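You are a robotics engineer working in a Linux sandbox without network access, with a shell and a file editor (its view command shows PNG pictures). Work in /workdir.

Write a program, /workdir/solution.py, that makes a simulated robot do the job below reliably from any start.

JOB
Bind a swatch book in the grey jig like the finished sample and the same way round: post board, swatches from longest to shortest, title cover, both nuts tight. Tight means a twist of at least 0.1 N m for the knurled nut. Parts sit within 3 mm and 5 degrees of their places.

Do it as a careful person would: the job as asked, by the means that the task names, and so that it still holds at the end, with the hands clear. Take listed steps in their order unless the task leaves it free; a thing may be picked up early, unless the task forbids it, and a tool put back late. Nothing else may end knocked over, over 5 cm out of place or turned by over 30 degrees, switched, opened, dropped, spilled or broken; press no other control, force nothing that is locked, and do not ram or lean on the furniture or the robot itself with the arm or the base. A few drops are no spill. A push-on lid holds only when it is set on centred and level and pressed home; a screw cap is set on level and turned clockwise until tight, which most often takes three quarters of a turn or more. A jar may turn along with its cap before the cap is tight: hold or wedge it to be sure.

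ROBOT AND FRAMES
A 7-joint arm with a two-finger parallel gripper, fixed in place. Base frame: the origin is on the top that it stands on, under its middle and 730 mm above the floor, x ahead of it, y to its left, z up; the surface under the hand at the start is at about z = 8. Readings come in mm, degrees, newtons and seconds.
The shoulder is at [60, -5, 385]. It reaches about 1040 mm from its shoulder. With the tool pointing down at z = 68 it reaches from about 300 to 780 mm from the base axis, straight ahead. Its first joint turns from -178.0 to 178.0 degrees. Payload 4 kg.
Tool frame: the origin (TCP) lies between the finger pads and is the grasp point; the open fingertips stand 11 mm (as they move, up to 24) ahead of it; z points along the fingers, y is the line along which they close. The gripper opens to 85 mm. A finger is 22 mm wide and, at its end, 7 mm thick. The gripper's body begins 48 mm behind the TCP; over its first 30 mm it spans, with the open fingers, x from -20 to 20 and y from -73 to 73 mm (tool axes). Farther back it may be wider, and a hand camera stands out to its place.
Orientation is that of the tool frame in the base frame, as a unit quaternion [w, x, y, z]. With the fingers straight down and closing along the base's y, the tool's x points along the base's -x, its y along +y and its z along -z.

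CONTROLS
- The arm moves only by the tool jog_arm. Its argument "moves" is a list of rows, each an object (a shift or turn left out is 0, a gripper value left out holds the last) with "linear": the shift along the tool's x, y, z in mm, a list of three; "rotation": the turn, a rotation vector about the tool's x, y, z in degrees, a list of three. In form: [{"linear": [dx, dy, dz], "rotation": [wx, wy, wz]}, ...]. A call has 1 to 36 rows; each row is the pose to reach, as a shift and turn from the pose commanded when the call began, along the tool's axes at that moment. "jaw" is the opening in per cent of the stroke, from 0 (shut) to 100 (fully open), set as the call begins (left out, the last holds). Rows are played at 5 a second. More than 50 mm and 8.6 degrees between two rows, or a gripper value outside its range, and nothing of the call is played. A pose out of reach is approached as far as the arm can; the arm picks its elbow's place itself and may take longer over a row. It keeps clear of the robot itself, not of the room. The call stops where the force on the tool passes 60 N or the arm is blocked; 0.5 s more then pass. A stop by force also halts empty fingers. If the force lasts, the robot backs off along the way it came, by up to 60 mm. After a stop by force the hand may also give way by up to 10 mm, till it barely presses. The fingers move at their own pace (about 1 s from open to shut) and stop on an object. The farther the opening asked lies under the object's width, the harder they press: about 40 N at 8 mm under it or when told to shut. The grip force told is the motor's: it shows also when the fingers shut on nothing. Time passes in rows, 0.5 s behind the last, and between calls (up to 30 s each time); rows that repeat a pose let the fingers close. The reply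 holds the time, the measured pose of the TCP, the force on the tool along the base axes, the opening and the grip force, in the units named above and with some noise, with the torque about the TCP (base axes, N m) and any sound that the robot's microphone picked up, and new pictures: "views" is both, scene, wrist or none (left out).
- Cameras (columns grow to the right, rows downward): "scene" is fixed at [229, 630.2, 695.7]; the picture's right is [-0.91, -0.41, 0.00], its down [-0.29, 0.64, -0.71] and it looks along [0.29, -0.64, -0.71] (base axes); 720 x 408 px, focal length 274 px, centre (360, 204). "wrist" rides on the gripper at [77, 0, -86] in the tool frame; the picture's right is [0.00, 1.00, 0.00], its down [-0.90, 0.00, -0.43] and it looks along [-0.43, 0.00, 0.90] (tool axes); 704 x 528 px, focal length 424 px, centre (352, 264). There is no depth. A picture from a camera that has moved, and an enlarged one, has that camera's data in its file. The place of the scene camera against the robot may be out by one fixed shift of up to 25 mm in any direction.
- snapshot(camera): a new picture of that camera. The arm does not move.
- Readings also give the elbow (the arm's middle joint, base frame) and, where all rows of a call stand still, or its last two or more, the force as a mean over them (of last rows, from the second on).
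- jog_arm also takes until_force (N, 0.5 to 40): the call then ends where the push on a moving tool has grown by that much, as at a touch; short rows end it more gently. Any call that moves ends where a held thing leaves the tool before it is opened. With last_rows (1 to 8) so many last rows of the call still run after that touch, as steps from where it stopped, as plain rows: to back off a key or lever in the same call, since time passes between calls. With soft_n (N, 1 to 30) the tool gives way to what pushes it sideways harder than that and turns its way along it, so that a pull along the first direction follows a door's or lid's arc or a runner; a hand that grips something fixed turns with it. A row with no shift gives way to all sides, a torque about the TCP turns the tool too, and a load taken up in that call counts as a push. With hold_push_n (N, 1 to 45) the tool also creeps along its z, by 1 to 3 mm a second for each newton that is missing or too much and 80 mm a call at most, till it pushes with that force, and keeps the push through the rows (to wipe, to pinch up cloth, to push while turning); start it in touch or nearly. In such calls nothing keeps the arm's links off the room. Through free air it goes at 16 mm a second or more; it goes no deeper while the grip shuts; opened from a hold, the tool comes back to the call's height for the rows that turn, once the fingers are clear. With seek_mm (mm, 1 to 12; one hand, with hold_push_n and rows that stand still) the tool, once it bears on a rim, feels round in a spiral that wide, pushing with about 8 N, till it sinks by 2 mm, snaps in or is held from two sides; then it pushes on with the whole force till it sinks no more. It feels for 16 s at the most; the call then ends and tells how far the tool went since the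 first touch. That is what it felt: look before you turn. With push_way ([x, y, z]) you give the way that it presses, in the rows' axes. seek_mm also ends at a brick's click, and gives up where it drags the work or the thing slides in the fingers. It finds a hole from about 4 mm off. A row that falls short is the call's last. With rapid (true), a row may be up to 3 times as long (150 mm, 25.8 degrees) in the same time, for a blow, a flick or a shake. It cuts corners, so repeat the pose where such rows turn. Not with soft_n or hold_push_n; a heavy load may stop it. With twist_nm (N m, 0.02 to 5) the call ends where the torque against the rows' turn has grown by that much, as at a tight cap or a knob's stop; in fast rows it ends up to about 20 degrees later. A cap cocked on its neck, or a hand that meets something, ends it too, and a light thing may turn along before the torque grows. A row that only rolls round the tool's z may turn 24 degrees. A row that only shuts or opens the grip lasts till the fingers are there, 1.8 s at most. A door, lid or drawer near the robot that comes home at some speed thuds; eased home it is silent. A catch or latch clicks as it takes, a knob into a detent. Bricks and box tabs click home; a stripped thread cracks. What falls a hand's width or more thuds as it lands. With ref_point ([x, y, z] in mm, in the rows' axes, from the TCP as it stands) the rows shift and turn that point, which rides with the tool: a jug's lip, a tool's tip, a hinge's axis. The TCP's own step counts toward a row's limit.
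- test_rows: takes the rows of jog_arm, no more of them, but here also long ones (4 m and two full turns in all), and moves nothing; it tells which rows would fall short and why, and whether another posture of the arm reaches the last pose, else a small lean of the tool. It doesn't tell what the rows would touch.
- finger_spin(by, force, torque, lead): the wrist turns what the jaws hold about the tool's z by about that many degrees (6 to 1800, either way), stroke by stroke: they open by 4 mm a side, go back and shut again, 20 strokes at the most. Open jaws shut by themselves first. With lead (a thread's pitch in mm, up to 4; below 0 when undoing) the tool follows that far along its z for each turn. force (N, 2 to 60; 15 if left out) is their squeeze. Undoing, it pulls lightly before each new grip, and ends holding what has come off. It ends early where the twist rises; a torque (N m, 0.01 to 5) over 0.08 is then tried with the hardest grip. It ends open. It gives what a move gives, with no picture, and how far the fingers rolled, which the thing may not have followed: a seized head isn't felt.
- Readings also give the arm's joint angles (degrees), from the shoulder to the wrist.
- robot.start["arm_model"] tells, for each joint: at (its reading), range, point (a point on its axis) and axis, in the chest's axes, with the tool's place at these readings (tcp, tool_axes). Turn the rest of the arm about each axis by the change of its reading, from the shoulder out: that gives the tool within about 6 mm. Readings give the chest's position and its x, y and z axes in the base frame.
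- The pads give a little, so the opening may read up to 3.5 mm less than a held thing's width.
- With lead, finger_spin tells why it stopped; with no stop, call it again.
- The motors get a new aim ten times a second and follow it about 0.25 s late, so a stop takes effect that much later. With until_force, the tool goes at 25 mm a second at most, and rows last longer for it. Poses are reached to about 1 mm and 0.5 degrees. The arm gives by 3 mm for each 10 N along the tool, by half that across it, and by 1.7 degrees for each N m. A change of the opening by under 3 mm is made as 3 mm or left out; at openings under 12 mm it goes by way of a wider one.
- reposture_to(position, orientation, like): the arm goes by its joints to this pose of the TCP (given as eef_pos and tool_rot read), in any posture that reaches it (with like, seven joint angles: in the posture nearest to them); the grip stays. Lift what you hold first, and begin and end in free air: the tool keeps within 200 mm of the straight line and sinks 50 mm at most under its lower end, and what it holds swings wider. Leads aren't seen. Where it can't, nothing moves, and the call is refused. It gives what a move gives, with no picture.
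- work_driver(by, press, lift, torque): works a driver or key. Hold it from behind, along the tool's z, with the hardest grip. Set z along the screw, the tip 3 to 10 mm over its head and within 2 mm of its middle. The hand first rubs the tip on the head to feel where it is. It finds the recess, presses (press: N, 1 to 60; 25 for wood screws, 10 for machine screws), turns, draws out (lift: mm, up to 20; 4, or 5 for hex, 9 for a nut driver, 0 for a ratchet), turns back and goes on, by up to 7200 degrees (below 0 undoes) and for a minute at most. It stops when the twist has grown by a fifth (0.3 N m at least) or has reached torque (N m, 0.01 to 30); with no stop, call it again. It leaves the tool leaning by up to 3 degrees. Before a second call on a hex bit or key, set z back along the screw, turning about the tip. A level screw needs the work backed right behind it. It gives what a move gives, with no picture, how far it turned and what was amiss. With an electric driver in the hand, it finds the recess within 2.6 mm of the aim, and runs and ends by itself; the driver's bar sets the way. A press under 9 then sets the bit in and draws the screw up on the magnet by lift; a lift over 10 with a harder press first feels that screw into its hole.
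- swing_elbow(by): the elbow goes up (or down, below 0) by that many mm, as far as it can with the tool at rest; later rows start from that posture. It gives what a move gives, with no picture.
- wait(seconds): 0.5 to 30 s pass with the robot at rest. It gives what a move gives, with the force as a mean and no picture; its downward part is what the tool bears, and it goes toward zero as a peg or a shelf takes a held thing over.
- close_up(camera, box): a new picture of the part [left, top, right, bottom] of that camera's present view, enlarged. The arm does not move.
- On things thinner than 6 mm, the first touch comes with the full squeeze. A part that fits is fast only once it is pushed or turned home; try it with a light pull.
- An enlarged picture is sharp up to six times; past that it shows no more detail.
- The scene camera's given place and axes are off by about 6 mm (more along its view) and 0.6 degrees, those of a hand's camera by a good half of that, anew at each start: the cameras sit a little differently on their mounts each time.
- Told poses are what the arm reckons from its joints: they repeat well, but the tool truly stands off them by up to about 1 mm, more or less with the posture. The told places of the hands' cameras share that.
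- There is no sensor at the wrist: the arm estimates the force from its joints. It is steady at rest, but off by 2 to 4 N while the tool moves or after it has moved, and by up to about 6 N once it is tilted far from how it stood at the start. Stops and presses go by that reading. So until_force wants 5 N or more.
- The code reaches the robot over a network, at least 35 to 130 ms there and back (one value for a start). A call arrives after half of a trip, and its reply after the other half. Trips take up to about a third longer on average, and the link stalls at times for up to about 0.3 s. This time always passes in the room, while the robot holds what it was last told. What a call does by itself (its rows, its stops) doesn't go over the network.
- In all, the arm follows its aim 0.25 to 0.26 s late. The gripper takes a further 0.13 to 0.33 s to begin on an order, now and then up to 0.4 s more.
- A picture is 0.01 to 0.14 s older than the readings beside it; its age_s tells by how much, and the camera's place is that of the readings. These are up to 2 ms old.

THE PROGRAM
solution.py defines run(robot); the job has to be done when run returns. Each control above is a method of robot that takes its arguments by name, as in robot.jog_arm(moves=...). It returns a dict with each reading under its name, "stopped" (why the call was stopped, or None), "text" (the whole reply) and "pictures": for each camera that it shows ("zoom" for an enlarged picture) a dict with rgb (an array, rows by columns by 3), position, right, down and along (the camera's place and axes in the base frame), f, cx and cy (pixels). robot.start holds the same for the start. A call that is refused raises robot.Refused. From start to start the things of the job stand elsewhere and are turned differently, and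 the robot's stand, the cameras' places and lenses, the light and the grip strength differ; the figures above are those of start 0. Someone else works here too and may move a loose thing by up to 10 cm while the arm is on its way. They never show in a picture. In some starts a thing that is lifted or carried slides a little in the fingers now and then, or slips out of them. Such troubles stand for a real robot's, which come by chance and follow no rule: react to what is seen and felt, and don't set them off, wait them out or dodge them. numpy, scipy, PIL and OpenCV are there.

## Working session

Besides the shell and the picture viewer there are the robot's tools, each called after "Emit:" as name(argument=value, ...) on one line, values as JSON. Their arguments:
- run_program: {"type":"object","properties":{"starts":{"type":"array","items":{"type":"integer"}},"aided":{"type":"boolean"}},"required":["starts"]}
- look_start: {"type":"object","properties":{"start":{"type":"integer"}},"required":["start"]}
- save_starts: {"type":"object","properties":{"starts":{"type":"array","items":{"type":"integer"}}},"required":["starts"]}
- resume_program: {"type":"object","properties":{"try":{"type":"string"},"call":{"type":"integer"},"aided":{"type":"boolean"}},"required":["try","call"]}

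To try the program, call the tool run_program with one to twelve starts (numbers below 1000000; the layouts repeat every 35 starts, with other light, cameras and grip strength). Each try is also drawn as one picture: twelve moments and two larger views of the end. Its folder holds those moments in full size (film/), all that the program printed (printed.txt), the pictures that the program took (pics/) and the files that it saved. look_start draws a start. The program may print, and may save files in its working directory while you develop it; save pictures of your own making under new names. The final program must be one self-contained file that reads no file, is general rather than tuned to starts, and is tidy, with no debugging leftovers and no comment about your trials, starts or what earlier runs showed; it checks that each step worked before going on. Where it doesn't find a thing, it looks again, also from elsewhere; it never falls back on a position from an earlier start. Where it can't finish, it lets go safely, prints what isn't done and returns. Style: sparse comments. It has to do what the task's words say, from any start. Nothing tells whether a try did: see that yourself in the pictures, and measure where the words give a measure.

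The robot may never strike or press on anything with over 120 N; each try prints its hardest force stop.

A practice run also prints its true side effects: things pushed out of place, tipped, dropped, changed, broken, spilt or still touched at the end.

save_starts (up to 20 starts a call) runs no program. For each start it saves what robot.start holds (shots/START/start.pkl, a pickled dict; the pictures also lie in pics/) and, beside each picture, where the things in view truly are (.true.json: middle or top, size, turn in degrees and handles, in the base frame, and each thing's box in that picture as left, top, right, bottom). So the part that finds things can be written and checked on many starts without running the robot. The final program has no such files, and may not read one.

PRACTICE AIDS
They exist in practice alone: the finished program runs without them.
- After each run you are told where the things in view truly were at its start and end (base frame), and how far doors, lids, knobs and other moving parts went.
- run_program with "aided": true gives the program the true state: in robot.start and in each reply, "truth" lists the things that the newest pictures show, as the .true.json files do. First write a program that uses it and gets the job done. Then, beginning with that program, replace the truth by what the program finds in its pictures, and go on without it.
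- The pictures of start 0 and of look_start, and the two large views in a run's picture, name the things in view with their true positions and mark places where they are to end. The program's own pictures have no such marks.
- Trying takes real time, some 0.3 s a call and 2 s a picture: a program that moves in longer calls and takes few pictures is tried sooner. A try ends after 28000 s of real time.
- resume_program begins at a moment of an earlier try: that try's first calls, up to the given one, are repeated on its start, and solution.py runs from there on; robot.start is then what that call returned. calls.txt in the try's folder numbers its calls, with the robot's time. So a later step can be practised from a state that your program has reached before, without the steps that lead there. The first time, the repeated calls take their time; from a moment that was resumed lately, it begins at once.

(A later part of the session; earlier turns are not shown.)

```bash
cd /workdir && ls && wc -l src/*.py && cat src/a_head.py src/b_shapes.py
```

```text
build.py
dev
mont.py
pics
runs
shots
show.py
solution.py
src
src_v1
start0
stats.py
  185 src/a_head.py
  169 src/b_shapes.py
  244 src/c_view.py
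  274 src/d_find.py
  154 src/e_arm.py
  195 src/f_bench.py
  581 src/g_job.py
 1802 total
"""Binds the swatch book: post board into the jig, swatches, title cover, two nuts.

Lengths are in mm and angles in degrees. A flat part's frame lies on its underside, midway
between its holes or posts, with x towards the bound end (the head). A nut's frame lies in its
middle, with z along its hole. A grip is the tool's pose in the frame of the thing held.
"""
import cv2
import numpy as np
from numpy.linalg import inv, norm
from scipy.spatial.transform import Rotation

WIDTH = 54.0
HEAD = 47.0
PINS = np.array([[31.0, -15.0], [-31.0, -15.0]])
HOLE_R = 3.2
POST_R = 3.0
POST_TOP = 46.0
NUT_R = 9.68
NUT_H = 11.0
REST_TOP = 8.0
JIG_TOP = 8.0
SAMPLE_BASE = 25.0

# Length and thickness, in the order of binding.
PLATES = {
    "post board": (174.0, 3.0),
    "purple swatch": (164.0, 4.5),
    "blue swatch": (154.0, 4.5),
    "green swatch": (144.0, 4.5),
    "yellow swatch": (134.0, 4.5),
    "orange swatch": (124.0, 4.5),
    "pink swatch": (114.0, 4.5),
    "red swatch": (104.0, 4.5),
    "title cover": (94.0, 3.0),
}
BOARD, *SWATCHES, COVER = PLATES
LEVEL = dict(zip(PLATES, np.cumsum([0.0] + [t for _, t in PLATES.values()])))
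BOOK_TOP = LEVEL[COVER] + PLATES[COVER][1]
# Hue, its spread, and the least saturation that is left in full sun.
COLOURS = {
    "purple swatch": (-88, 25, 0.2),
    "blue swatch": (-143, 22, 0.25),
    "green swatch": (134, 28, 0.2),
    "yellow swatch": (65, 22, 0.0),
    "orange swatch": (45, 22, 0.12),
    "pink swatch": (-35, 30, 0.0),
    "red swatch": (-3, 15, 0.35),
}
UP = np.array([0.0, 0.0, 1.0])


class Trouble(Exception):
    """A step did not work."""


# ---------------------------------------------------------------- geometry

def turn(axis, degrees):
    return Rotation.from_euler(axis, degrees, degrees=True).as_matrix()


def frame(position=(0, 0, 0), rotation=None):
    T = np.eye(4)
    T[:3, 3] = position
    if rotation is not None:
        T[:3, :3] = rotation
    return T


def flat(x, y, z, yaw):
    return frame((x, y, z), turn("z", yaw))


def apply(T, points):
    return np.asarray(points, float) @ T[:3, :3].T + T[:3, 3]


def nudged(T, step):
    """T shifted and turned (radians) along its own axes."""
    return T @ frame(step[:3], Rotation.from_rotvec(step[3:]).as_matrix())


def offset(A, B):
    """The step that takes A to B."""
    D = inv(A) @ B
    return np.r_[D[:3, 3], Rotation.from_matrix(D[:3, :3]).as_rotvec()]


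def apart(A, B):
    step = offset(A, B)
    return norm(step[:3]), np.degrees(norm(step[3:]))


def yaw_of(T):
    return np.degrees(np.arctan2(T[1, 0], T[0, 0]))


def tilt_of(T):
    return np.degrees(np.arccos(min(1.0, abs(T[2, 2]))))


def levelled(T, z):
    return flat(*T[:2, 3], z, yaw_of(T))


def wrap(degrees):
    return (degrees + 180.0) % 360.0 - 180.0


def unit(v):
    v = np.asarray(v, float)
    return v / (norm(v, axis=-1, keepdims=True) + 1e-12)


def grid(*axes):
    return np.stack(np.meshgrid(*axes, indexing="ij"), -1).reshape(-1, len(axes)).astype(float)


def ring(radius, count):
    a = np.arange(count) * 2 * np.pi / count
    return radius * np.c_[np.cos(a), np.sin(a), np.zeros(count)]


def cheapest(options, surcharge):
    """The best of the (cost, thing) options, once the slow, never negative surcharge is added."""
    best = (np.inf, None)
    for cost, thing in sorted(options, key=lambda option: option[0]):
        if cost >= best[0]:
            break
        cost += surcharge(thing)
        best = (cost, thing) if cost < best[0] else best
    return best


def tip_ahead(opening):
    """How far the fingertips stand ahead of the TCP."""
    return np.sqrt(57.0 ** 2 - (opening / 2 - 6) ** 2) - 33.0


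def finger_boxes(opening):
    """Boxes in the tool frame that enclose the finger on the +y side."""
    y, z = opening / 2, tip_ahead(opening)
    return [((-11, y, z - 38), (11, y + 7.5, z)),
            ((-11, y + 5, z - 38), (11, y + 16, z - 12)),
            ((-18, y + 2, z - 62), (18, y + 25, z - 38)),
            ((-19, y - 3, z - 85), (19, y + 30, z - 55)),
            ((-14, y + 20, z - 95), (14, y + 45, z - 48)),
            ((-14, y + 20, z - 100), (14, 85, z - 62))]


def hand_points(opening):
    """Points on the lower side of the fingers, the gripper's body and the camera."""
    boxes = [(low, high, 4.0) for low, high in finger_boxes(opening)[:2]]
    boxes += [(low, high, 8.0) for low, high in finger_boxes(opening)[2:4]]
    boxes += [((-20, 0, -78), (20, opening / 2 + 30, -48), 8.0), ((-62, 0, -130), (45, 45, -80), 14.0),
              ((60, 0, -125), (105, 20, -82), 14.0)]
    points = np.vstack([grid(*[np.linspace(a, b, int((b - a) / step) + 2) for a, b in zip(low[:2], high[:2])],
                             np.linspace(high[2] - 3 * step, high[2], 3)) for low, high, step in boxes])
    return np.vstack([points, points * (1, -1, 1)])


def clearance(points, solids):
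    """The least distance from the points to the boxes, each given as (frame, low, high)."""
    least = 1e3
    for T, low, high in solids:
        local = apply(inv(T), points)
        gap = np.maximum(np.asarray(low) - local, local - high)
        least = min(least, (norm(np.maximum(gap, 0), axis=1) + np.minimum(gap.max(1), 0)).min())
    return least


def hidden(eye, points, solids):
    """Which points lie behind one of the boxes."""
    out = np.zeros(len(points), bool)
    for T, low, high in solids:
        back = inv(T)
        start = apply(back, points)
        way = apply(back, eye) - start
        way[abs(way) < 1e-9] = 1e-9
        a, b = (np.asarray(low) - start) / way, (np.asarray(high) - start) / way
        enter, leave = np.minimum(a, b).max(1), np.maximum(a, b).min(1)
        out |= (leave > enter) & (leave > 0) & (enter < 1)
    return out


# ---------------------------------------------------------------- shapes

class Shape:
    """A rigid thing's edges: sample points, each with its tangent and its two faces.

    A face is given as its normal times its extent away from the edge.
    """

    def __init__(self):
        self.rows = np.zeros((0, 12))
        self.tags = np.zeros(0, "U8")
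        self.rods = []
        self.boxes = []

    def add(self, tag, *columns):
        rows = np.hstack(np.broadcast_arrays(*[np.asarray(c, float) for c in columns]))
        self.rows = np.vstack([self.rows, rows])
        self.tags = np.r_[self.tags, [tag] * len(rows)]

    def line(self, tag, a, b, face, other, step=3.0, inset=2.5):
        a, b = np.array(a, float), np.array(b, float)
        length = norm(b - a)
        t = np.linspace(inset, length - inset, max(2, int(length / step))) / length
        self.add(tag, a + t[:, None] * (b - a), unit(b - a), face, other)

    def circle(self, tag, centre, radius, count, face, other):
        """Faces are given as (outward, upward) parts."""
        out = ring(1.0, count)
        self.add(tag, np.asarray(centre) + radius * out, np.cross(UP, out),
                 face[0] * out + face[1] * UP, other[0] * out + other[1] * UP)

    def slab(self, x0, x1, half, z0, z1, tag=None):
        sides = [("head", (x1, -half), (x1, half), (1, 0, 0), 2.0),
                 ("tail", (x0, -half), (x0, half), (-1, 0, 0), 2.0),
                 ("left", (x0, half), (x1, half), (0, 1, 0), 3.0),
                 ("right", (x0, -half), (x1, -half), (0, -1, 0), 3.0)]
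        for name, a, b, out, step in sides:
            for z, face in ((z1, 40 * UP), (z0, -40 * UP)):
                self.line(tag or name, (*a, z), (*b, z), face, (z1 - z0) * np.array(out), step)
        self.boxes.append(((x0 + 0.3, 0.3 - half, z0 + 0.3), (x1 - 0.3, half - 0.3, z1 - 0.3)))

    def posts(self, foot):
        for x, y in PINS:
            self.rods.append(((x, y), POST_R, foot + 2, POST_TOP - 2.5))
            self.circle("post", (x, y, POST_TOP - 1.8), POST_R, 24, (0.43, 0.25), (0.5, 0))
            self.circle("post", (x, y, POST_TOP), 2.0, 16, (0, 4), (0.43, 0.25))

    def solids(self, T):
        return [(T, low, high) for low, high in self.boxes]

    def rod_solids(self, T, margin=1.0):
        return [(T, (x - r - margin, y - r - margin, z0 - 2), (x + r + margin, y + r + margin, z1 + 3))
                for (x, y), r, z0, z1 in self.rods]

    def seen_from(self, eye, focal):
        """Points, tangents, weights and tags of the edges that show from eye."""
        points, tangents = self.rows[:, :3], self.rows[:, 3:6]
        ray = eye - points
        scale = focal / (ray ** 2).sum(1)
        widths = np.c_[(ray * self.rows[:, 6:9]).sum(1), (ray * self.rows[:, 9:]).sum(1)] * scale[:, None]
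        narrow, wide = widths.min(1), widths.max(1)
        # An edge is blurred by the next one where the face between them is a few pixels wide.
        weight = np.where(narrow <= 0, np.where(wide > 2.5, 1.0, 0.4) * (wide > 0), 0.5 * (narrow > 3.0))
        tags = self.tags
        behind = hidden(eye, points, self.rod_solids(np.eye(4)))
        weight[behind & (tags != "post") & (tags != "rim") & (tags != "hole")] = 0
        for centre, radius, z0, z1 in self.rods:
            way = eye[:2] - centre
            if norm(way) < 2 * radius:
                continue
            count = int(min(14, (z1 - z0) * norm(way) * focal / norm(eye - (*centre, z1)) ** 2 / 2))
            for side in (1, -1):
                angle = np.arctan2(way[1], way[0]) + side * np.arccos(radius / norm(way))
                foot = np.asarray(centre) + radius * np.array([np.cos(angle), np.sin(angle)])
                points = np.vstack([points, np.c_[np.tile(foot, (count, 1)), np.linspace(z0, z1, count)]])
                tangents = np.vstack([tangents, np.tile(UP, (count, 1))])
                weight = np.r_[weight, np.ones(count)]
                tags = np.r_[tags, np.full(count, "post")]
        keep = weight > 0
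        keep[keep] = ~hidden(eye, points[keep], self.solids(np.eye(4)))
        return points[keep], tangents[keep], weight[keep], tags[keep]


def plate_shape(name):
    length, thickness = PLATES[name]
    shape = Shape()
    shape.slab(HEAD - length, HEAD, WIDTH / 2, 0, thickness)
    if name == BOARD:
        shape.posts(thickness)
    else:
        for x, y in PINS:
            shape.circle("hole", (x, y, thickness), HOLE_R, 16, (0, 10), (0, -1))
    return shape


def book_shape(top):
    """The book as far as it is stacked, up to and including the plate named."""
    shape = Shape()
    for name, (length, thickness) in PLATES.items():
        shape.slab(HEAD - length, HEAD, WIDTH / 2, LEVEL[name], LEVEL[name] + thickness,
                   None if name == top else "below")
        if name == top:
            shape.posts(LEVEL[name] + thickness)
            return shape


def nut_shape():
    shape = Shape()
    for side in (1, -1):
        shape.circle("rim", (0, 0, side * NUT_H / 2), NUT_R, 48, (0, 6 * side), (NUT_H, 0))
        shape.circle("hole", (0, 0, side * NUT_H / 2), HOLE_R, 32, (0, 6 * side), (0, 0))
    shape.rods.append(((0, 0), NUT_R + 0.2, 1 - NUT_H / 2, NUT_H / 2 - 1))
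    return shape


def posts_shape(top):
    shape = Shape()
    shape.posts(LEVEL[top] + PLATES[top][1])
    return shape


def jig_shape():
    """The jig's frame lies on the table under its middle."""
    shape = Shape()
    shape.slab(-98, 98, 39.3, 0, JIG_TOP, "plate")
    stops = [(flat(0, 0, 0, yaw), 87.2, 20.0) for yaw in (0, 180)]
    stops += [(flat(x, 0, 0, yaw), 27.3, 9.0) for x in (-75.8, 75.8) for yaw in (90, -90)]
    for T, inner, half in stops:
        section = np.array([(inner, JIG_TOP), (inner, 10.6), (inner + 3.2, 14.8),
                            (inner + 8.4, 14.8), (inner + 8.4, JIG_TOP)])
        sides = np.diff(section, axis=0)
        faces = np.c_[-sides[:, 1], np.zeros(4), sides[:, 0]]
        stop = Shape()
        for k in (1, 2, 3):
            x, z = section[k]
            stop.line("stop", (x, -half, z), (x, half, z), faces[k - 1], faces[k], 2.0, 1.0)
        for y in (-half, half):
            for k in (1, 2):
                a, b = section[k], section[k + 1]
                stop.line("stop", (a[0], y, a[1]), (b[0], y, b[1]), 18 * unit(faces[k]),
                          (0, 6 * np.sign(y), 0), 1.5, 1.0)
        shape.add("stop", apply(T, stop.rows[:, :3]),
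                  *[stop.rows[:, k:k + 3] @ T[:3, :3].T for k in (3, 6, 9)])
        corners = apply(T, [(inner + 3.5, 0.3 - half, JIG_TOP), (inner + 8.1, half - 0.3, 14.5)])
        shape.boxes.append((corners.min(0), corners.max(0)))
    return shape


SHAPES = {name: plate_shape(name) for name in PLATES}
BOOKS = {name: book_shape(name) for name in PLATES}
POSTS = {name: posts_shape(name) for name in PLATES}
NUT = nut_shape()
JIG = jig_shape()
BOARD_IN_JIG = frame((PLATES[BOARD][0] / 2 - HEAD, 0, JIG_TOP))
TABLE = (np.eye(4), (-2e3, -2e3, -100), (2e3, 2e3, 0))


def nut_solid(T):
    return T, (-10, -10, -NUT_H / 2), (10, 10, NUT_H / 2)


def sample_solids(T):
    """The sample's frame is that of its post board."""
    return [(T, (-143, -45, -SAMPLE_BASE), (63, 45, 1)),
            (T, (-130, -30, 0), (50, 30, 22)),
            (T, (-92, -30, 0), (50, 30, BOOK_TOP + 1)),
            (T, (-44, -28, 0), (44, -2, BOOK_TOP + NUT_H + 2))]
```

```bash
cd /workdir && cat src/c_view.py src/d_find.py
```

```text
# ---------------------------------------------------------------- pictures and edge fitting

def camera_frame(picture):
    u, _, vt = np.linalg.svd(np.column_stack([picture[k] for k in ("right", "down", "along")]))
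    return frame(picture["position"], u @ vt)


class Camera:
    """Where the hand's camera sits: as told in the tool frame, and the correction to that."""

    def __init__(self, told):
        self.told = told
        self.correction = np.eye(4)
        self.calibrated = False


class View:
    def __init__(self, picture, opening, camera):
        self.camera = camera
        self.opening = opening
        self.told = camera_frame(picture)
        self.focal = float(picture["f"])
        self.centre = np.array([picture["cx"], picture["cy"]]) - 0.5
        self.rgb = np.asarray(picture["rgb"], np.float32)[..., :3]
        r, g, b = np.moveaxis(self.rgb, 2, 0)
        self.signal = np.dstack([(r + g + b) / 3, r - g, (r + g) / 2 - b])
        smooth = cv2.blur(self.signal, (1, 3))
        self.noise = max(0.8, float(np.median(norm(np.diff(smooth[::3], axis=1), axis=2))))
        self.mask_fingers()
        self.colours = self.measure_colours()

    @property
    def pose(self):
        return self.told @ self.camera.correction

    @property
    def tool(self):
        return self.told @ inv(self.camera.told)

    @property
    def eye(self):
        return self.pose[:3, 3]

    def project(self, points):
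        local = apply(inv(self.pose), points)
        depth = np.maximum(local[..., 2:], 1e-3)
        return local[..., :2] / depth * self.focal + self.centre

    def silhouette(self, solids, margin=0.0):
        covered = np.zeros(self.rgb.shape[:2], np.uint8)
        for T, low, high in solids:
            corners = apply(T, grid(*zip(np.array(low) - margin, np.array(high) + margin)))
            if apply(inv(self.pose), corners)[:, 2].min() > 1:
                hull = cv2.convexHull(np.clip(self.project(corners), -3e4, 3e4).astype(np.int32))
                cv2.fillConvexPoly(covered, hull, 1)
        return covered

    def clear_of(self, solids):
        return ((self.room > 1) & (self.silhouette(solids) == 0)).astype(np.float32)

    def mask_fingers(self):
        fingers = [(self.tool @ flat(0, 0, 0, yaw), *box) for box in finger_boxes(self.opening) for yaw in (0, 180)]
        blocked = self.silhouette(fingers, 1.0 if self.camera.calibrated else 5.0)
        blocked[:2] = blocked[-2:] = blocked[:, :2] = blocked[:, -2:] = 1
        self.room = cv2.distanceTransform(1 - blocked, cv2.DIST_L2, 3)

    def sample(self, image, pixels, smooth=cv2.INTER_LINEAR):
        pixels = np.clip(pixels, -100, 5000).astype(np.float32)
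        shape = pixels.shape[:-1]
        if pixels.size == 0:
            return np.zeros(shape + image.shape[2:], np.float32)
        if pixels.ndim != 3:
            pixels = pixels.reshape(1, -1, 2)
        return cv2.remap(image, pixels, None, smooth).reshape(shape + image.shape[2:])

    def shows(self, points, solids=(), margin=1.0):
        return (self.sample(self.room, self.project(points)) > margin) & ~hidden(self.eye, points, solids)

    def measure_colours(self):
        """Hue, saturation and brightness, measured against the table's grey."""
        pixels = self.rgb[::4, ::4][self.room[::4, ::4] > 0]
        high, mean = pixels.max(1), pixels.mean(1) + 1
        grey = (high - pixels.min(1) < 0.25 * mean) & (high < 250)
        white, level = np.ones(3), 200.0
        if grey.sum() > 50:
            grey &= mean >= np.median(mean[grey])
            white, level = np.median(pixels[grey] / mean[grey, None], 0), np.median(mean[grey])
        c = cv2.GaussianBlur(self.rgb, (0, 0), 0.7) / white.astype(np.float32)
        high = c.max(2) + 1e-3
        hue = np.degrees(np.arctan2(0.866 * (c[..., 1] - c[..., 2]), c[..., 0] - c[..., 1:].mean(2)))
        return hue, (high - c.min(2)) / high, high / np.float32(level)


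def ramp(x, low, high):
    return np.clip((x - low) / (high - low), 0, 1).astype(np.float32)


def likeness(colours, name):
    """How well each pixel's colour suits the thing named, from 0 to 1."""
    hue, saturation, value = colours
    if name in (BOARD, COVER):
        return ramp(value, 0.95, 0.7) * ramp(saturation, 0.45, 0.3)
    if name == "jig":
        return ramp(saturation, 0.2, 0.1) * ramp(value, 0.35, 0.5)
    if name in ("brass", "wood"):
        least = 0.3 if name == "brass" else 0.15
        return ramp(abs(wrap(hue - 42)), 30, 18) * ramp(saturation, least, least + 0.12)
    centre, spread, least = COLOURS[name]
    match = ramp(abs(wrap(hue - centre)), spread + 12, spread - 5)
    if least:
        return match * ramp(saturation, 0.6 * least, 1.2 * least)
    if name == "pink swatch":
        match *= ramp(saturation, 0.5, 0.35)
    pale = ramp(saturation, 0.12, 0.06)
    return np.maximum(match * (1 - pale), 0.8 * pale * ramp(value, 0.8, 0.95))


class Edges:
    """The picture's edges near where a shape at T would have its own."""

    def __init__(self, view, shape, T, reach, solids=()):
        local, tangents, weight, tags = shape.seen_from(apply(inv(T), view.eye), view.focal)
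        points = apply(T, local)
        keep = view.shows(points, solids, 2.5)
        local, points, self.weight, self.tags = local[keep], points[keep], weight[keep], tags[keep]
        self.view, self.local = view, local
        self.pixels = view.project(points)
        along = unit(view.project(points + 0.1 * tangents[keep] @ T[:3, :3].T) - self.pixels)
        self.normals = along[:, ::-1] * (-1, 1)
        steps = np.arange(-reach - 1.5, reach + 1.51, 0.5)
        line = self.pixels[:, None] + steps[:, None] * self.normals[:, None]
        profile = sum(view.sample(view.signal, line + k * along[:, None], cv2.INTER_CUBIC)
                      for k in (-1, 0, 1)) / 3
        slope = norm(profile[:, 2:] - profile[:, :-2], axis=2)
        a, b, c = slope[:, :-2], slope[:, 1:-1], slope[:, 2:]
        peak = (b >= a) & (b > c) & (view.sample(view.room, line[:, 2:-2]) > 1.5)
        shift = steps[2:-2] + 0.25 * np.clip((a - c) / np.minimum(a - 2 * b + c, -1e-6), -1, 1)
        strength = peak * b ** 2 / (b ** 2 + (3.5 * view.noise) ** 2)
        strength *= (b / (b.max(1, initial=0, keepdims=True) + 1e-6)) ** 0.5
        best = np.argsort(-strength, axis=1)[:, :4]
        self.shift = np.take_along_axis(shift, best, 1)
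        self.strength = np.take_along_axis(strength, best, 1)

    def misses(self, T):
        moved = self.view.project(apply(T, self.local)) - self.pixels
        return self.shift - (moved * self.normals).sum(1)[:, None]

    def equations(self, T, spread):
        """Weights, wanted pixel shifts, and their slopes for steps of the thing and of the camera."""
        misses = self.misses(T)
        pull = self.strength * np.exp(-0.5 * (misses / spread) ** 2)
        total = pull.sum(1)
        wanted = (pull * misses).sum(1) / (total + 1e-9)
        relative = inv(self.view.pose) @ T
        seen = apply(relative, self.local)
        depth = seen[:, 2:]
        slope = np.c_[self.normals, -(self.normals * seen[:, :2]).sum(1, keepdims=True) / depth]
        slope *= self.view.focal / depth
        own = slope @ relative[:3, :3]
        weight = self.weight * total / (total + 0.15) / (0.5 + spread ** 2)
        return (weight, wanted, np.c_[own, np.cross(self.local, own)],
                -np.c_[slope, np.cross(seen, slope)])

    def support(self, T, within):
        return (self.strength * (abs(self.misses(T)) < within)).max(1, initial=0)


def firmness(shift, angle):
    """Prior weights from the standard deviations of shifts (mm) and turns (degrees)."""
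    return 1 / np.r_[np.broadcast_to(shift, 3), np.radians(np.broadcast_to(angle, 3))] ** 2


def spreads(first):
    return np.geomspace(first, 0.6, max(2, int(np.ceil(np.log(first / 0.6) / np.log(1.6))) + 1))


class Fit:
    """The pose at which a shape's edges best agree with the views, starting from guess."""

    def __init__(self, shape, guess, views, prior, error=3.0, solids=(), anchor=None):
        anchor = guess if anchor is None else anchor
        T = guess
        scales = [v.focal / max(norm(v.eye - T[:3, 3]), 50) for v in views]
        for spread in spreads(max(0.8, error * max(scales))):
            own = [max(0.6, spread * s / max(scales)) for s in scales]
            edges = [Edges(v, shape, T, 2 * s + 0.5, solids) for v, s in zip(views, own)]
            for _ in range(4):
                matrix, vector = np.diag(prior), prior * offset(T, anchor)
                for e, s in zip(edges, own):
                    weight, wanted, slopes, _ = e.equations(T, s)
                    matrix += slopes.T @ (slopes * weight[:, None])
                    vector += slopes.T @ (weight * wanted)
                T = nudged(T, np.linalg.solve(matrix, vector))
        self.pose = T
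        self.hits = np.concatenate([e.support(T, max(0.9, 0.3 * s)) for e, s in zip(edges, scales)])
        self.tags = np.concatenate([e.tags for e in edges])
        self.weight = np.concatenate([e.weight for e in edges])

    def count(self, *tags):
        return int(np.isin(self.tags, tags).sum()) if tags else len(self.tags)

    def score(self, *tags):
        """The share of the edges named (or of all) that the pictures bear out."""
        weight = self.weight * (np.isin(self.tags, tags) if tags else 1)
        return float((weight * self.hits).sum() / (weight.sum() + 2))


def calibrate(camera, sightings, solids):
    """Adjusts the camera's correction so that the sightings (name, view, pose) of resting plates agree.

    Returns the share of their edges that then fit.
    """
    views = list(dict.fromkeys(view for _, view, _ in sightings))
    poses = {name: flat(*T[:2, 3], REST_TOP, yaw_of(T)) for name, _, T in sightings}
    names, anchors, told = list(poses), dict(poses), [v.told for v in views]
    prior = np.concatenate([firmness((4, 4, 5), 0.5)] + [firmness((30, 30, 0.25), (0.3, 0.15, 20))] * len(names)
                           + [firmness(0.15, 0.03)] * len(views))
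    edges = [Edges(view, SHAPES[name], T, 1.5, solids) for name, view, T in sightings]
    for spread in [*spreads(25.0), 0.6]:
        if spread < 1:
            edges = [Edges(view, SHAPES[name], poses[name], 2 * spread + 0.5, solids) for name, view, _ in sightings]
        for _ in range(3):
            back = [offset(camera.correction, np.eye(4))] + [offset(poses[n], anchors[n]) for n in names]
            back += [offset(v.told, T) for v, T in zip(views, told)]
            matrix, vector = np.diag(prior), prior * np.concatenate(back)
            for (name, view, _), e in zip(sightings, edges):
                weight, wanted, own, eye = e.equations(poses[name], spread)
                slopes = np.c_[eye, own, eye]
                blocks = (0, 1 + names.index(name), 1 + len(names) + views.index(view))
                index = np.concatenate([np.arange(6 * k, 6 * k + 6) for k in blocks])
                matrix[np.ix_(index, index)] += slopes.T @ (slopes * weight[:, None])
                vector[index] += slopes.T @ (weight * wanted)
            steps = np.linalg.solve(matrix, vector).reshape(-1, 6)
            camera.correction = nudged(camera.correction, steps[0])
            for name, step in zip(names, steps[1:]):
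                poses[name] = nudged(poses[name], step)
            for view, step in zip(views, steps[1 + len(names):]):
                view.told = nudged(view.told, step)
    agreement = np.concatenate([e.support(poses[s[0]], 0.9) for s, e in zip(sightings, edges)]).mean()
    for view, T in zip(views, told):
        view.told = T
    return float(agreement)


# ---------------------------------------------------------------- finding things

FAIR = 0.45
GOOD = 0.7


class Plan:
    """A view laid out flat in square cells at the level z, to try a pattern at every place."""

    def __init__(self, view, centre, radius, z, cell, border, solids=()):
        self.view, self.cell, self.z = view, cell, z
        self.border = int(border / cell) + 2
        coarse = grid(*[c + np.linspace(-radius, radius, 41) for c in centre[:2]], [z])
        coarse = coarse[view.shows(coarse) & (norm(coarse - view.eye, axis=1) < 3 * (view.eye[2] - z))]
        coarse = coarse if len(coarse) else np.array([centre])
        margin = self.border * cell + radius / 20
        axes = [np.arange(low - margin, high + margin + cell, cell)
                for low, high in zip(coarse.min(0)[:2], coarse.max(0)[:2])]
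        self.places = grid(*axes, [0]).reshape(len(axes[0]), len(axes[1]), 3)
        self.blur = max(0.3, 0.35 * cell * view.focal / norm(view.eye - (*centre[:2], z)) - 0.2)
        self.shown = self.lay(view.clear_of(solids), z) > 0.99

    def lay(self, image, z):
        return self.view.sample(cv2.GaussianBlur(image, (0, 0), self.blur), self.view.project(self.places + z * UP))

    def layer(self, image, z=None, unseen=0.45):
        return np.where(self.shown, self.lay(image, self.z if z is None else z), np.float32(unseen))

    def edge_layers(self):
        """Evidence of an edge for each of twelve directions of its normal."""
        signal = self.lay(self.view.signal, self.z)
        dx, dy = (cv2.Sobel(signal, cv2.CV_32F, *order, scale=0.25) for order in ((0, 1), (1, 0)))
        xx, yy, xy = (dx * dx).sum(2), (dy * dy).sum(2), (dx * dy).sum(2)
        power = xx + yy + 1e-3
        strength = power / (power + max(9.0, 3 * self.view.noise) ** 2)
        strength *= (power / cv2.dilate(power, np.ones((3, 3)))) ** 0.15
        sound = cv2.erode(self.shown.astype(np.uint8), np.ones((3, 3))) > 0
        layers = []
        for angle in np.radians(np.arange(12) * 15.0):
            c, s = float(np.cos(angle)), float(np.sin(angle))
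            share = (c * c * xx + s * s * yy + 2 * c * s * xy) / power
            layers.append(np.where(sound, strength * share ** 6, np.float32(0.4)))
        return layers

    def at(self, layer, point=(0, 0)):
        i, j = (self.border + int(round(p / self.cell)) for p in point[:2])
        rows, columns = np.array(layer.shape[:2]) - 2 * self.border
        return layer[i:i + rows, j:j + columns]

    def mean(self, layer, points):
        return sum(self.at(layer, p) for p in points) / np.float32(len(points))

    def best(self, score_at, yaws, count, least, spacing=12.0):
        """The best places as (x, y, yaw, score)."""
        top = chosen = None
        for yaw in yaws:
            score = score_at(yaw)
            if top is None:
                top, chosen = score, np.full(score.shape, float(yaw))
            else:
                chosen[score > top] = yaw
                top = np.maximum(top, score)
        places, found = self.at(self.places)[..., :2], []
        while len(found) < count and top.max() > least:
            index = np.unravel_index(top.argmax(), top.shape)
            found.append((*places[index], chosen[index], float(top[index])))
            top[norm(places - places[index], axis=2) < spacing] = 0
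        return found


def outlines(view, name, size, centre, radius, z, solids, slack=0):
    """Places where the view shows a rectangle of that size in the named thing's colour."""
    half = np.array(size) / 2
    plan = Plan(view, centre, radius, z, 2.0, norm(half), solids)
    edges = [cv2.dilate(layer, np.ones((1 + 2 * slack,) * 2)) for layer in plan.edge_layers()]
    colour = plan.layer(cv2.blur(likeness(view.colours, name), (3, 3)))
    sides = [(grid([s * half[0]], np.linspace(-0.85, 0.85, 7) * half[1], [0]), 0) for s in (1, -1)]
    sides += [(grid(np.linspace(-0.92, 0.92, 11) * half[0], [s * half[1]], [0]), 90) for s in (1, -1)]
    inside = grid(np.linspace(-0.85, 0.85, 6) * half[0], np.linspace(-0.75, 0.75, 3) * half[1], [0])

    def score_at(yaw):
        R = turn("z", yaw).T
        score = plan.mean(colour, inside @ R) ** 2
        for points, normal in sides:
            score *= 0.1 + plan.mean(edges[int(round((yaw + normal) / 15)) % 12], points @ R)
        return score

    return plan.best(score_at, np.arange(0, 180, 3), 4, 0.012)


def share(views, name, points, solids=()):
    """How well the colour at these points suits the thing named."""
    values = [v.sample(likeness(v.colours, name), v.project(points))[v.shows(points, solids)] for v in views]
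    return float(np.concatenate(values).sum() / (sum(map(len, values)) + 1))


# How far a fitted pose may stray, as firmness of its shifts and turns.
LYING = firmness((20, 20, 1.5), (0.5, 0.3, 10))
ASKEW = firmness((20, 20, 6.0), (8, 5, 10))
GRIPPED = firmness((3, 0.3, 0.8), (0.2, 1.0, 0.3))
SLID = firmness((20, 2, 6), (4, 15, 4))


class PlateFit(Fit):
    def __init__(self, name, guess, views, prior, error, solids=()):
        super().__init__(SHAPES[name], guess, views, prior, error, solids)
        length, thickness = PLATES[name]
        self.quality = 0.0
        if min(self.count("left", "right"), self.count("head", "tail"), self.count("hole", "post")) >= 10:
            sides = [self.score(tag) if self.count(tag) > 8 else 0.45 for tag in ("head", "tail", "left", "right")]
            face = grid(np.linspace(HEAD - length + 5, HEAD - 5, 12), [-24, -21, -9, 24], [thickness])
            colour = share(views, name, apply(self.pose, face), solids)
            self.quality = np.prod(np.array(sides) + 0.05) ** 0.25 * np.sqrt((self.score("hole", "post") + 0.05) * colour)
        if self.quality > 0.3: note("plate", name, show(self.pose), round(self.quality, 2), [round(self.score(t), 2) for t in ("head", "tail", "left", "right", "hole", "post")], round(colour, 2))  #D


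def refit_plate(name, guess, view, firm, loose, solids=()):
    """Fits a plate near guess, and lets it stray farther only where that fits clearly better."""
    best = PlateFit(name, guess, [view], firm, 1.5, solids)
    for error in (2.0, 5.0, 9.0):
        if best.quality < 0.8:
            fit = PlateFit(name, guess, [view], loose, error, solids)
            best = fit if fit.quality > max(best.quality + 0.06, 0.55) else best
    return best


def find_plate(name, views, centre, radius, solids, askew=False, z=REST_TOP):
    """The best fit of a plate, sought in the first view and fitted to all, or None."""
    length, thickness = PLATES[name]
    middle = frame((length / 2 - HEAD, 0, 0))
    about = inv(middle) @ flat(0, 0, 0, 180) @ middle
    rivals = [other for other in SWATCHES if abs(PLATES[other][0] - length) == 10]
    prior = ASKEW if askew else LYING
    best = None
    for x, y, yaw, _ in outlines(views[0], name, (length, WIDTH), centre, radius, z + thickness, solids, 2 * askew):
        T = Fit(SHAPES[name], flat(x, y, z, yaw) @ middle, views, prior, 5.0 if askew else 2.5, solids).pose
        for guess in (T, T @ about):
            fit = PlateFit(name, guess, views, prior, 2.0, solids)
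            if fit.quality > (best.quality if best else FAIR) and all(
                    PlateFit(other, fit.pose, views, prior, 2.0, solids).quality < fit.quality for other in rivals):
                best = fit
        if best and best.quality > GOOD:
            break
    return best


def fit_jig(guess, views, solids, error):
    return Fit(JIG, guess, views, firmness((20, 20, 0.7), (0.15, 0.1, 10)), error, solids,
               flat(*guess[:2, 3], 0, yaw_of(guess)))


def find_jig(views, centre, radius, solids):
    best, pose = 0.55, None
    for x, y, yaw, _ in outlines(views[0], "jig", (196, 79), centre, radius, JIG_TOP, solids):
        fit = fit_jig(flat(x, y, 0, yaw), views, solids, 3.0)
        quality = np.sqrt(fit.score("plate") * fit.score("stop")) * (fit.count("stop") > 100)
        note("jig", show(fit.pose), round(_, 3), round(fit.score("plate"), 2), round(fit.score("stop"), 2))  #D
        if quality > best:
            best, pose = quality, fit.pose
    return pose


def find_sample(views, centre, radius):
    """Finds the sample by the row of coloured swatch ends behind its cover."""
    view = views[0]
    plan = Plan(view, centre, radius, SAMPLE_BASE + 20, 2.5, 125)
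    stripes = []
    for name in (*SWATCHES, COVER):
        length, thickness = PLATES[name]
        along = [-40, -15, 15, 40] if name == COVER else [HEAD - length + 3, HEAD - length + 7]
        layer = plan.layer(likeness(view.colours, name), SAMPLE_BASE + LEVEL[name] + thickness, 0.3)
        stripes.append((layer, grid(along, [-21, 0, 21], [0])))

    def score_at(yaw):
        R = turn("z", yaw).T
        return np.prod([0.15 + plan.mean(layer, points @ R) for layer, points in stripes], 0) ** (1 / len(stripes))

    for x, y, yaw, _ in plan.best(score_at, np.arange(0, 360, 6), 1, 0.55):
        fit = Fit(BOOKS[COVER], flat(x, y, SAMPLE_BASE, yaw), views, firmness((8, 8, 1), (0.2, 0.2, 6)), 4.0)
        note("sample", show(fit.pose), round(_, 2), round(fit.score(), 2))  #D
        return fit.pose
    return None


def find_ledge(views, centre, beyond):
    """Boxes for the longest raised straight edge that lies outside the points given, as of a sill."""
    rays, eyes = [], []
    for view in views:
        lines = cv2.createLineSegmentDetector().detect(np.clip(view.signal[..., 0], 0, 255).astype(np.uint8))[0]
        for ends in [] if lines is None else lines.reshape(-1, 2, 2):
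            ray = np.c_[(ends - view.centre) / view.focal, (1, 1)] @ view.pose[:3, :3].T
            if norm(ends[0] - ends[1]) > 60 and ray[:, 2].max() < -0.3 and view.sample(view.room, ends.mean(0)) > 2:
                rays.append(ray / ray[:, 2:])
                eyes.append(view.eye)
    rays, eyes = np.reshape(rays, (-1, 2, 3)), np.reshape(eyes, (-1, 1, 3))
    best, solids = 600.0, []
    for z in np.arange(12.0, 120.0, 2.0):
        ends = (eyes + rays * (z - eyes[..., 2:]) - centre)[..., :2]
        lengths = norm(ends[:, 1] - ends[:, 0], axis=1)
        for a, b in ends[lengths > 150]:
            normal = unit(b - a)[::-1] * (1, -1)
            normal *= np.sign(normal @ a)
            weights = lengths * np.clip(1 - (abs((ends - a) @ normal).max(1) / 3) ** 2, 0, 1)
            if (weights.sum() > best and normal @ a < 450 and np.ptp(eyes[weights > 0], axis=0).max() > 50
                    and ((beyond - centre)[:, :2] @ normal).max() < normal @ a):
                T = flat(*(centre[:2] + a), 0, np.degrees(np.arctan2(normal[1], normal[0])))
                best = weights.sum()
                solids = [(T, (-1, -2e3, z - 2), (500, 2e3, z + 40)), (T, (90, -2e3, 0), (500, 2e3, 900))]
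    return solids


class NutFit(Fit):
    def __init__(self, guess, views, prior, error, solids=()):
        super().__init__(NUT, guess, views, prior, error, solids)
        self.quality = 0.0
        facing = unit(apply(inv(self.pose), views[0].eye))
        if abs(facing[2]) > 0.55:
            detail, spots, tinted = "hole", ring(6.5, 16) + np.sign(facing[2]) * NUT_H / 2 * UP, 0.15
        else:
            detail, spots, tinted = "post", ring(4.0, 16), 0.6
        if self.count(detail) >= 10 and self.count("rim") >= 16:
            brass = share(views, "brass", apply(self.pose, spots), solids)
            self.quality = np.sqrt(self.score("rim") * self.score(detail)) * (1 - tinted + tinted * brass)
        note("nut", show(self.pose), round(self.quality, 2), round(self.score("rim"), 2), round(self.score(detail), 2))  #D


def refit_nut(guess, view, firm, loose, solids=()):
    best = NutFit(guess, [view], firm, 1.5, solids)
    for error in (1.5, 3.0, 5.0):
        if best.quality < 0.85:
            fit = NutFit(guess, [view], loose, error, solids)
            best = fit if fit.quality > max(best.quality + 0.06, FAIR) else best
    return best


def find_nuts(view, centre, radius, solids, level=0.0):
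    """The poses of nuts that lie flat at that level, the surest first."""
    plan = Plan(view, centre, radius, level + NUT_H, 1.0, 16, solids)
    edges = plan.edge_layers()
    light = plan.layer(view.colours[2], unseen=0.0)
    brass = plan.layer(cv2.dilate(likeness(view.colours, "brass"), np.ones((3, 3))), unseen=0.0)

    def round_edge(size):
        return sum(plan.at(edges[k % 12], p) for k, p in enumerate(ring(size, 24))) / 24

    def score_at(_):
        face = plan.mean(light, ring(6.5, 12))
        darker = ramp((face - plan.mean(light, ring(1.2, 4))) / (face + 0.02), 0.0, 0.3)
        tint = np.maximum(plan.mean(brass, ring(6.5, 12)), 0.7 * ramp(face, 0.85, 1.0))
        return round_edge(NUT_R) * round_edge(HOLE_R + 0.3) ** 0.5 * darker ** 0.5 * tint

    fits = [NutFit(frame((x, y, level + NUT_H / 2)), [view], firmness((20, 20, 0.7), 0.1), 1.5, solids)
            for x, y, _, _ in plan.best(score_at, [0], 6, 0.2)]
    return [fit.pose for fit in fits if fit.quality > 0.55]


def find_tipped_nuts(view, centre, radius, solids, level=0.0):
    """The poses of nuts that lie on their side or lean, at about that level."""
    plan = Plan(view, centre, radius, level + NUT_R, 1.5, 20, solids)
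    edges = plan.edge_layers()
    brass = plan.layer(likeness(view.colours, "brass"), unseen=0.0)

    def score_at(_):
        outline = sum(np.max([plan.at(edges[k % 12], size * p) for size in np.arange(5, 12, 1.5)], 0)
                      for k, p in enumerate(ring(1.0, 24))) / 24
        return outline * plan.mean(brass, ring(4.5, 8)) * (1 - 0.8 * plan.mean(brass, ring(17, 16)))

    found = []
    leans = [(yaw, 90) for yaw in range(0, 180, 20)] + [(yaw, 35) for yaw in range(0, 360, 45)]
    for x, y, _, _ in plan.best(score_at, [0], 4, 0.25, 16.0):
        fits = [NutFit(frame((x, y, level + NUT_R), turn("z", yaw) @ turn("y", tilt)), [view],
                       firmness(4, (12, 12, 0.1)), 2.5, solids) for yaw, tilt in leans]
        found.append(max(fits, key=lambda fit: fit.quality))
    return [fit.pose for fit in sorted(found, key=lambda fit: -fit.quality) if fit.quality > 0.6]
```

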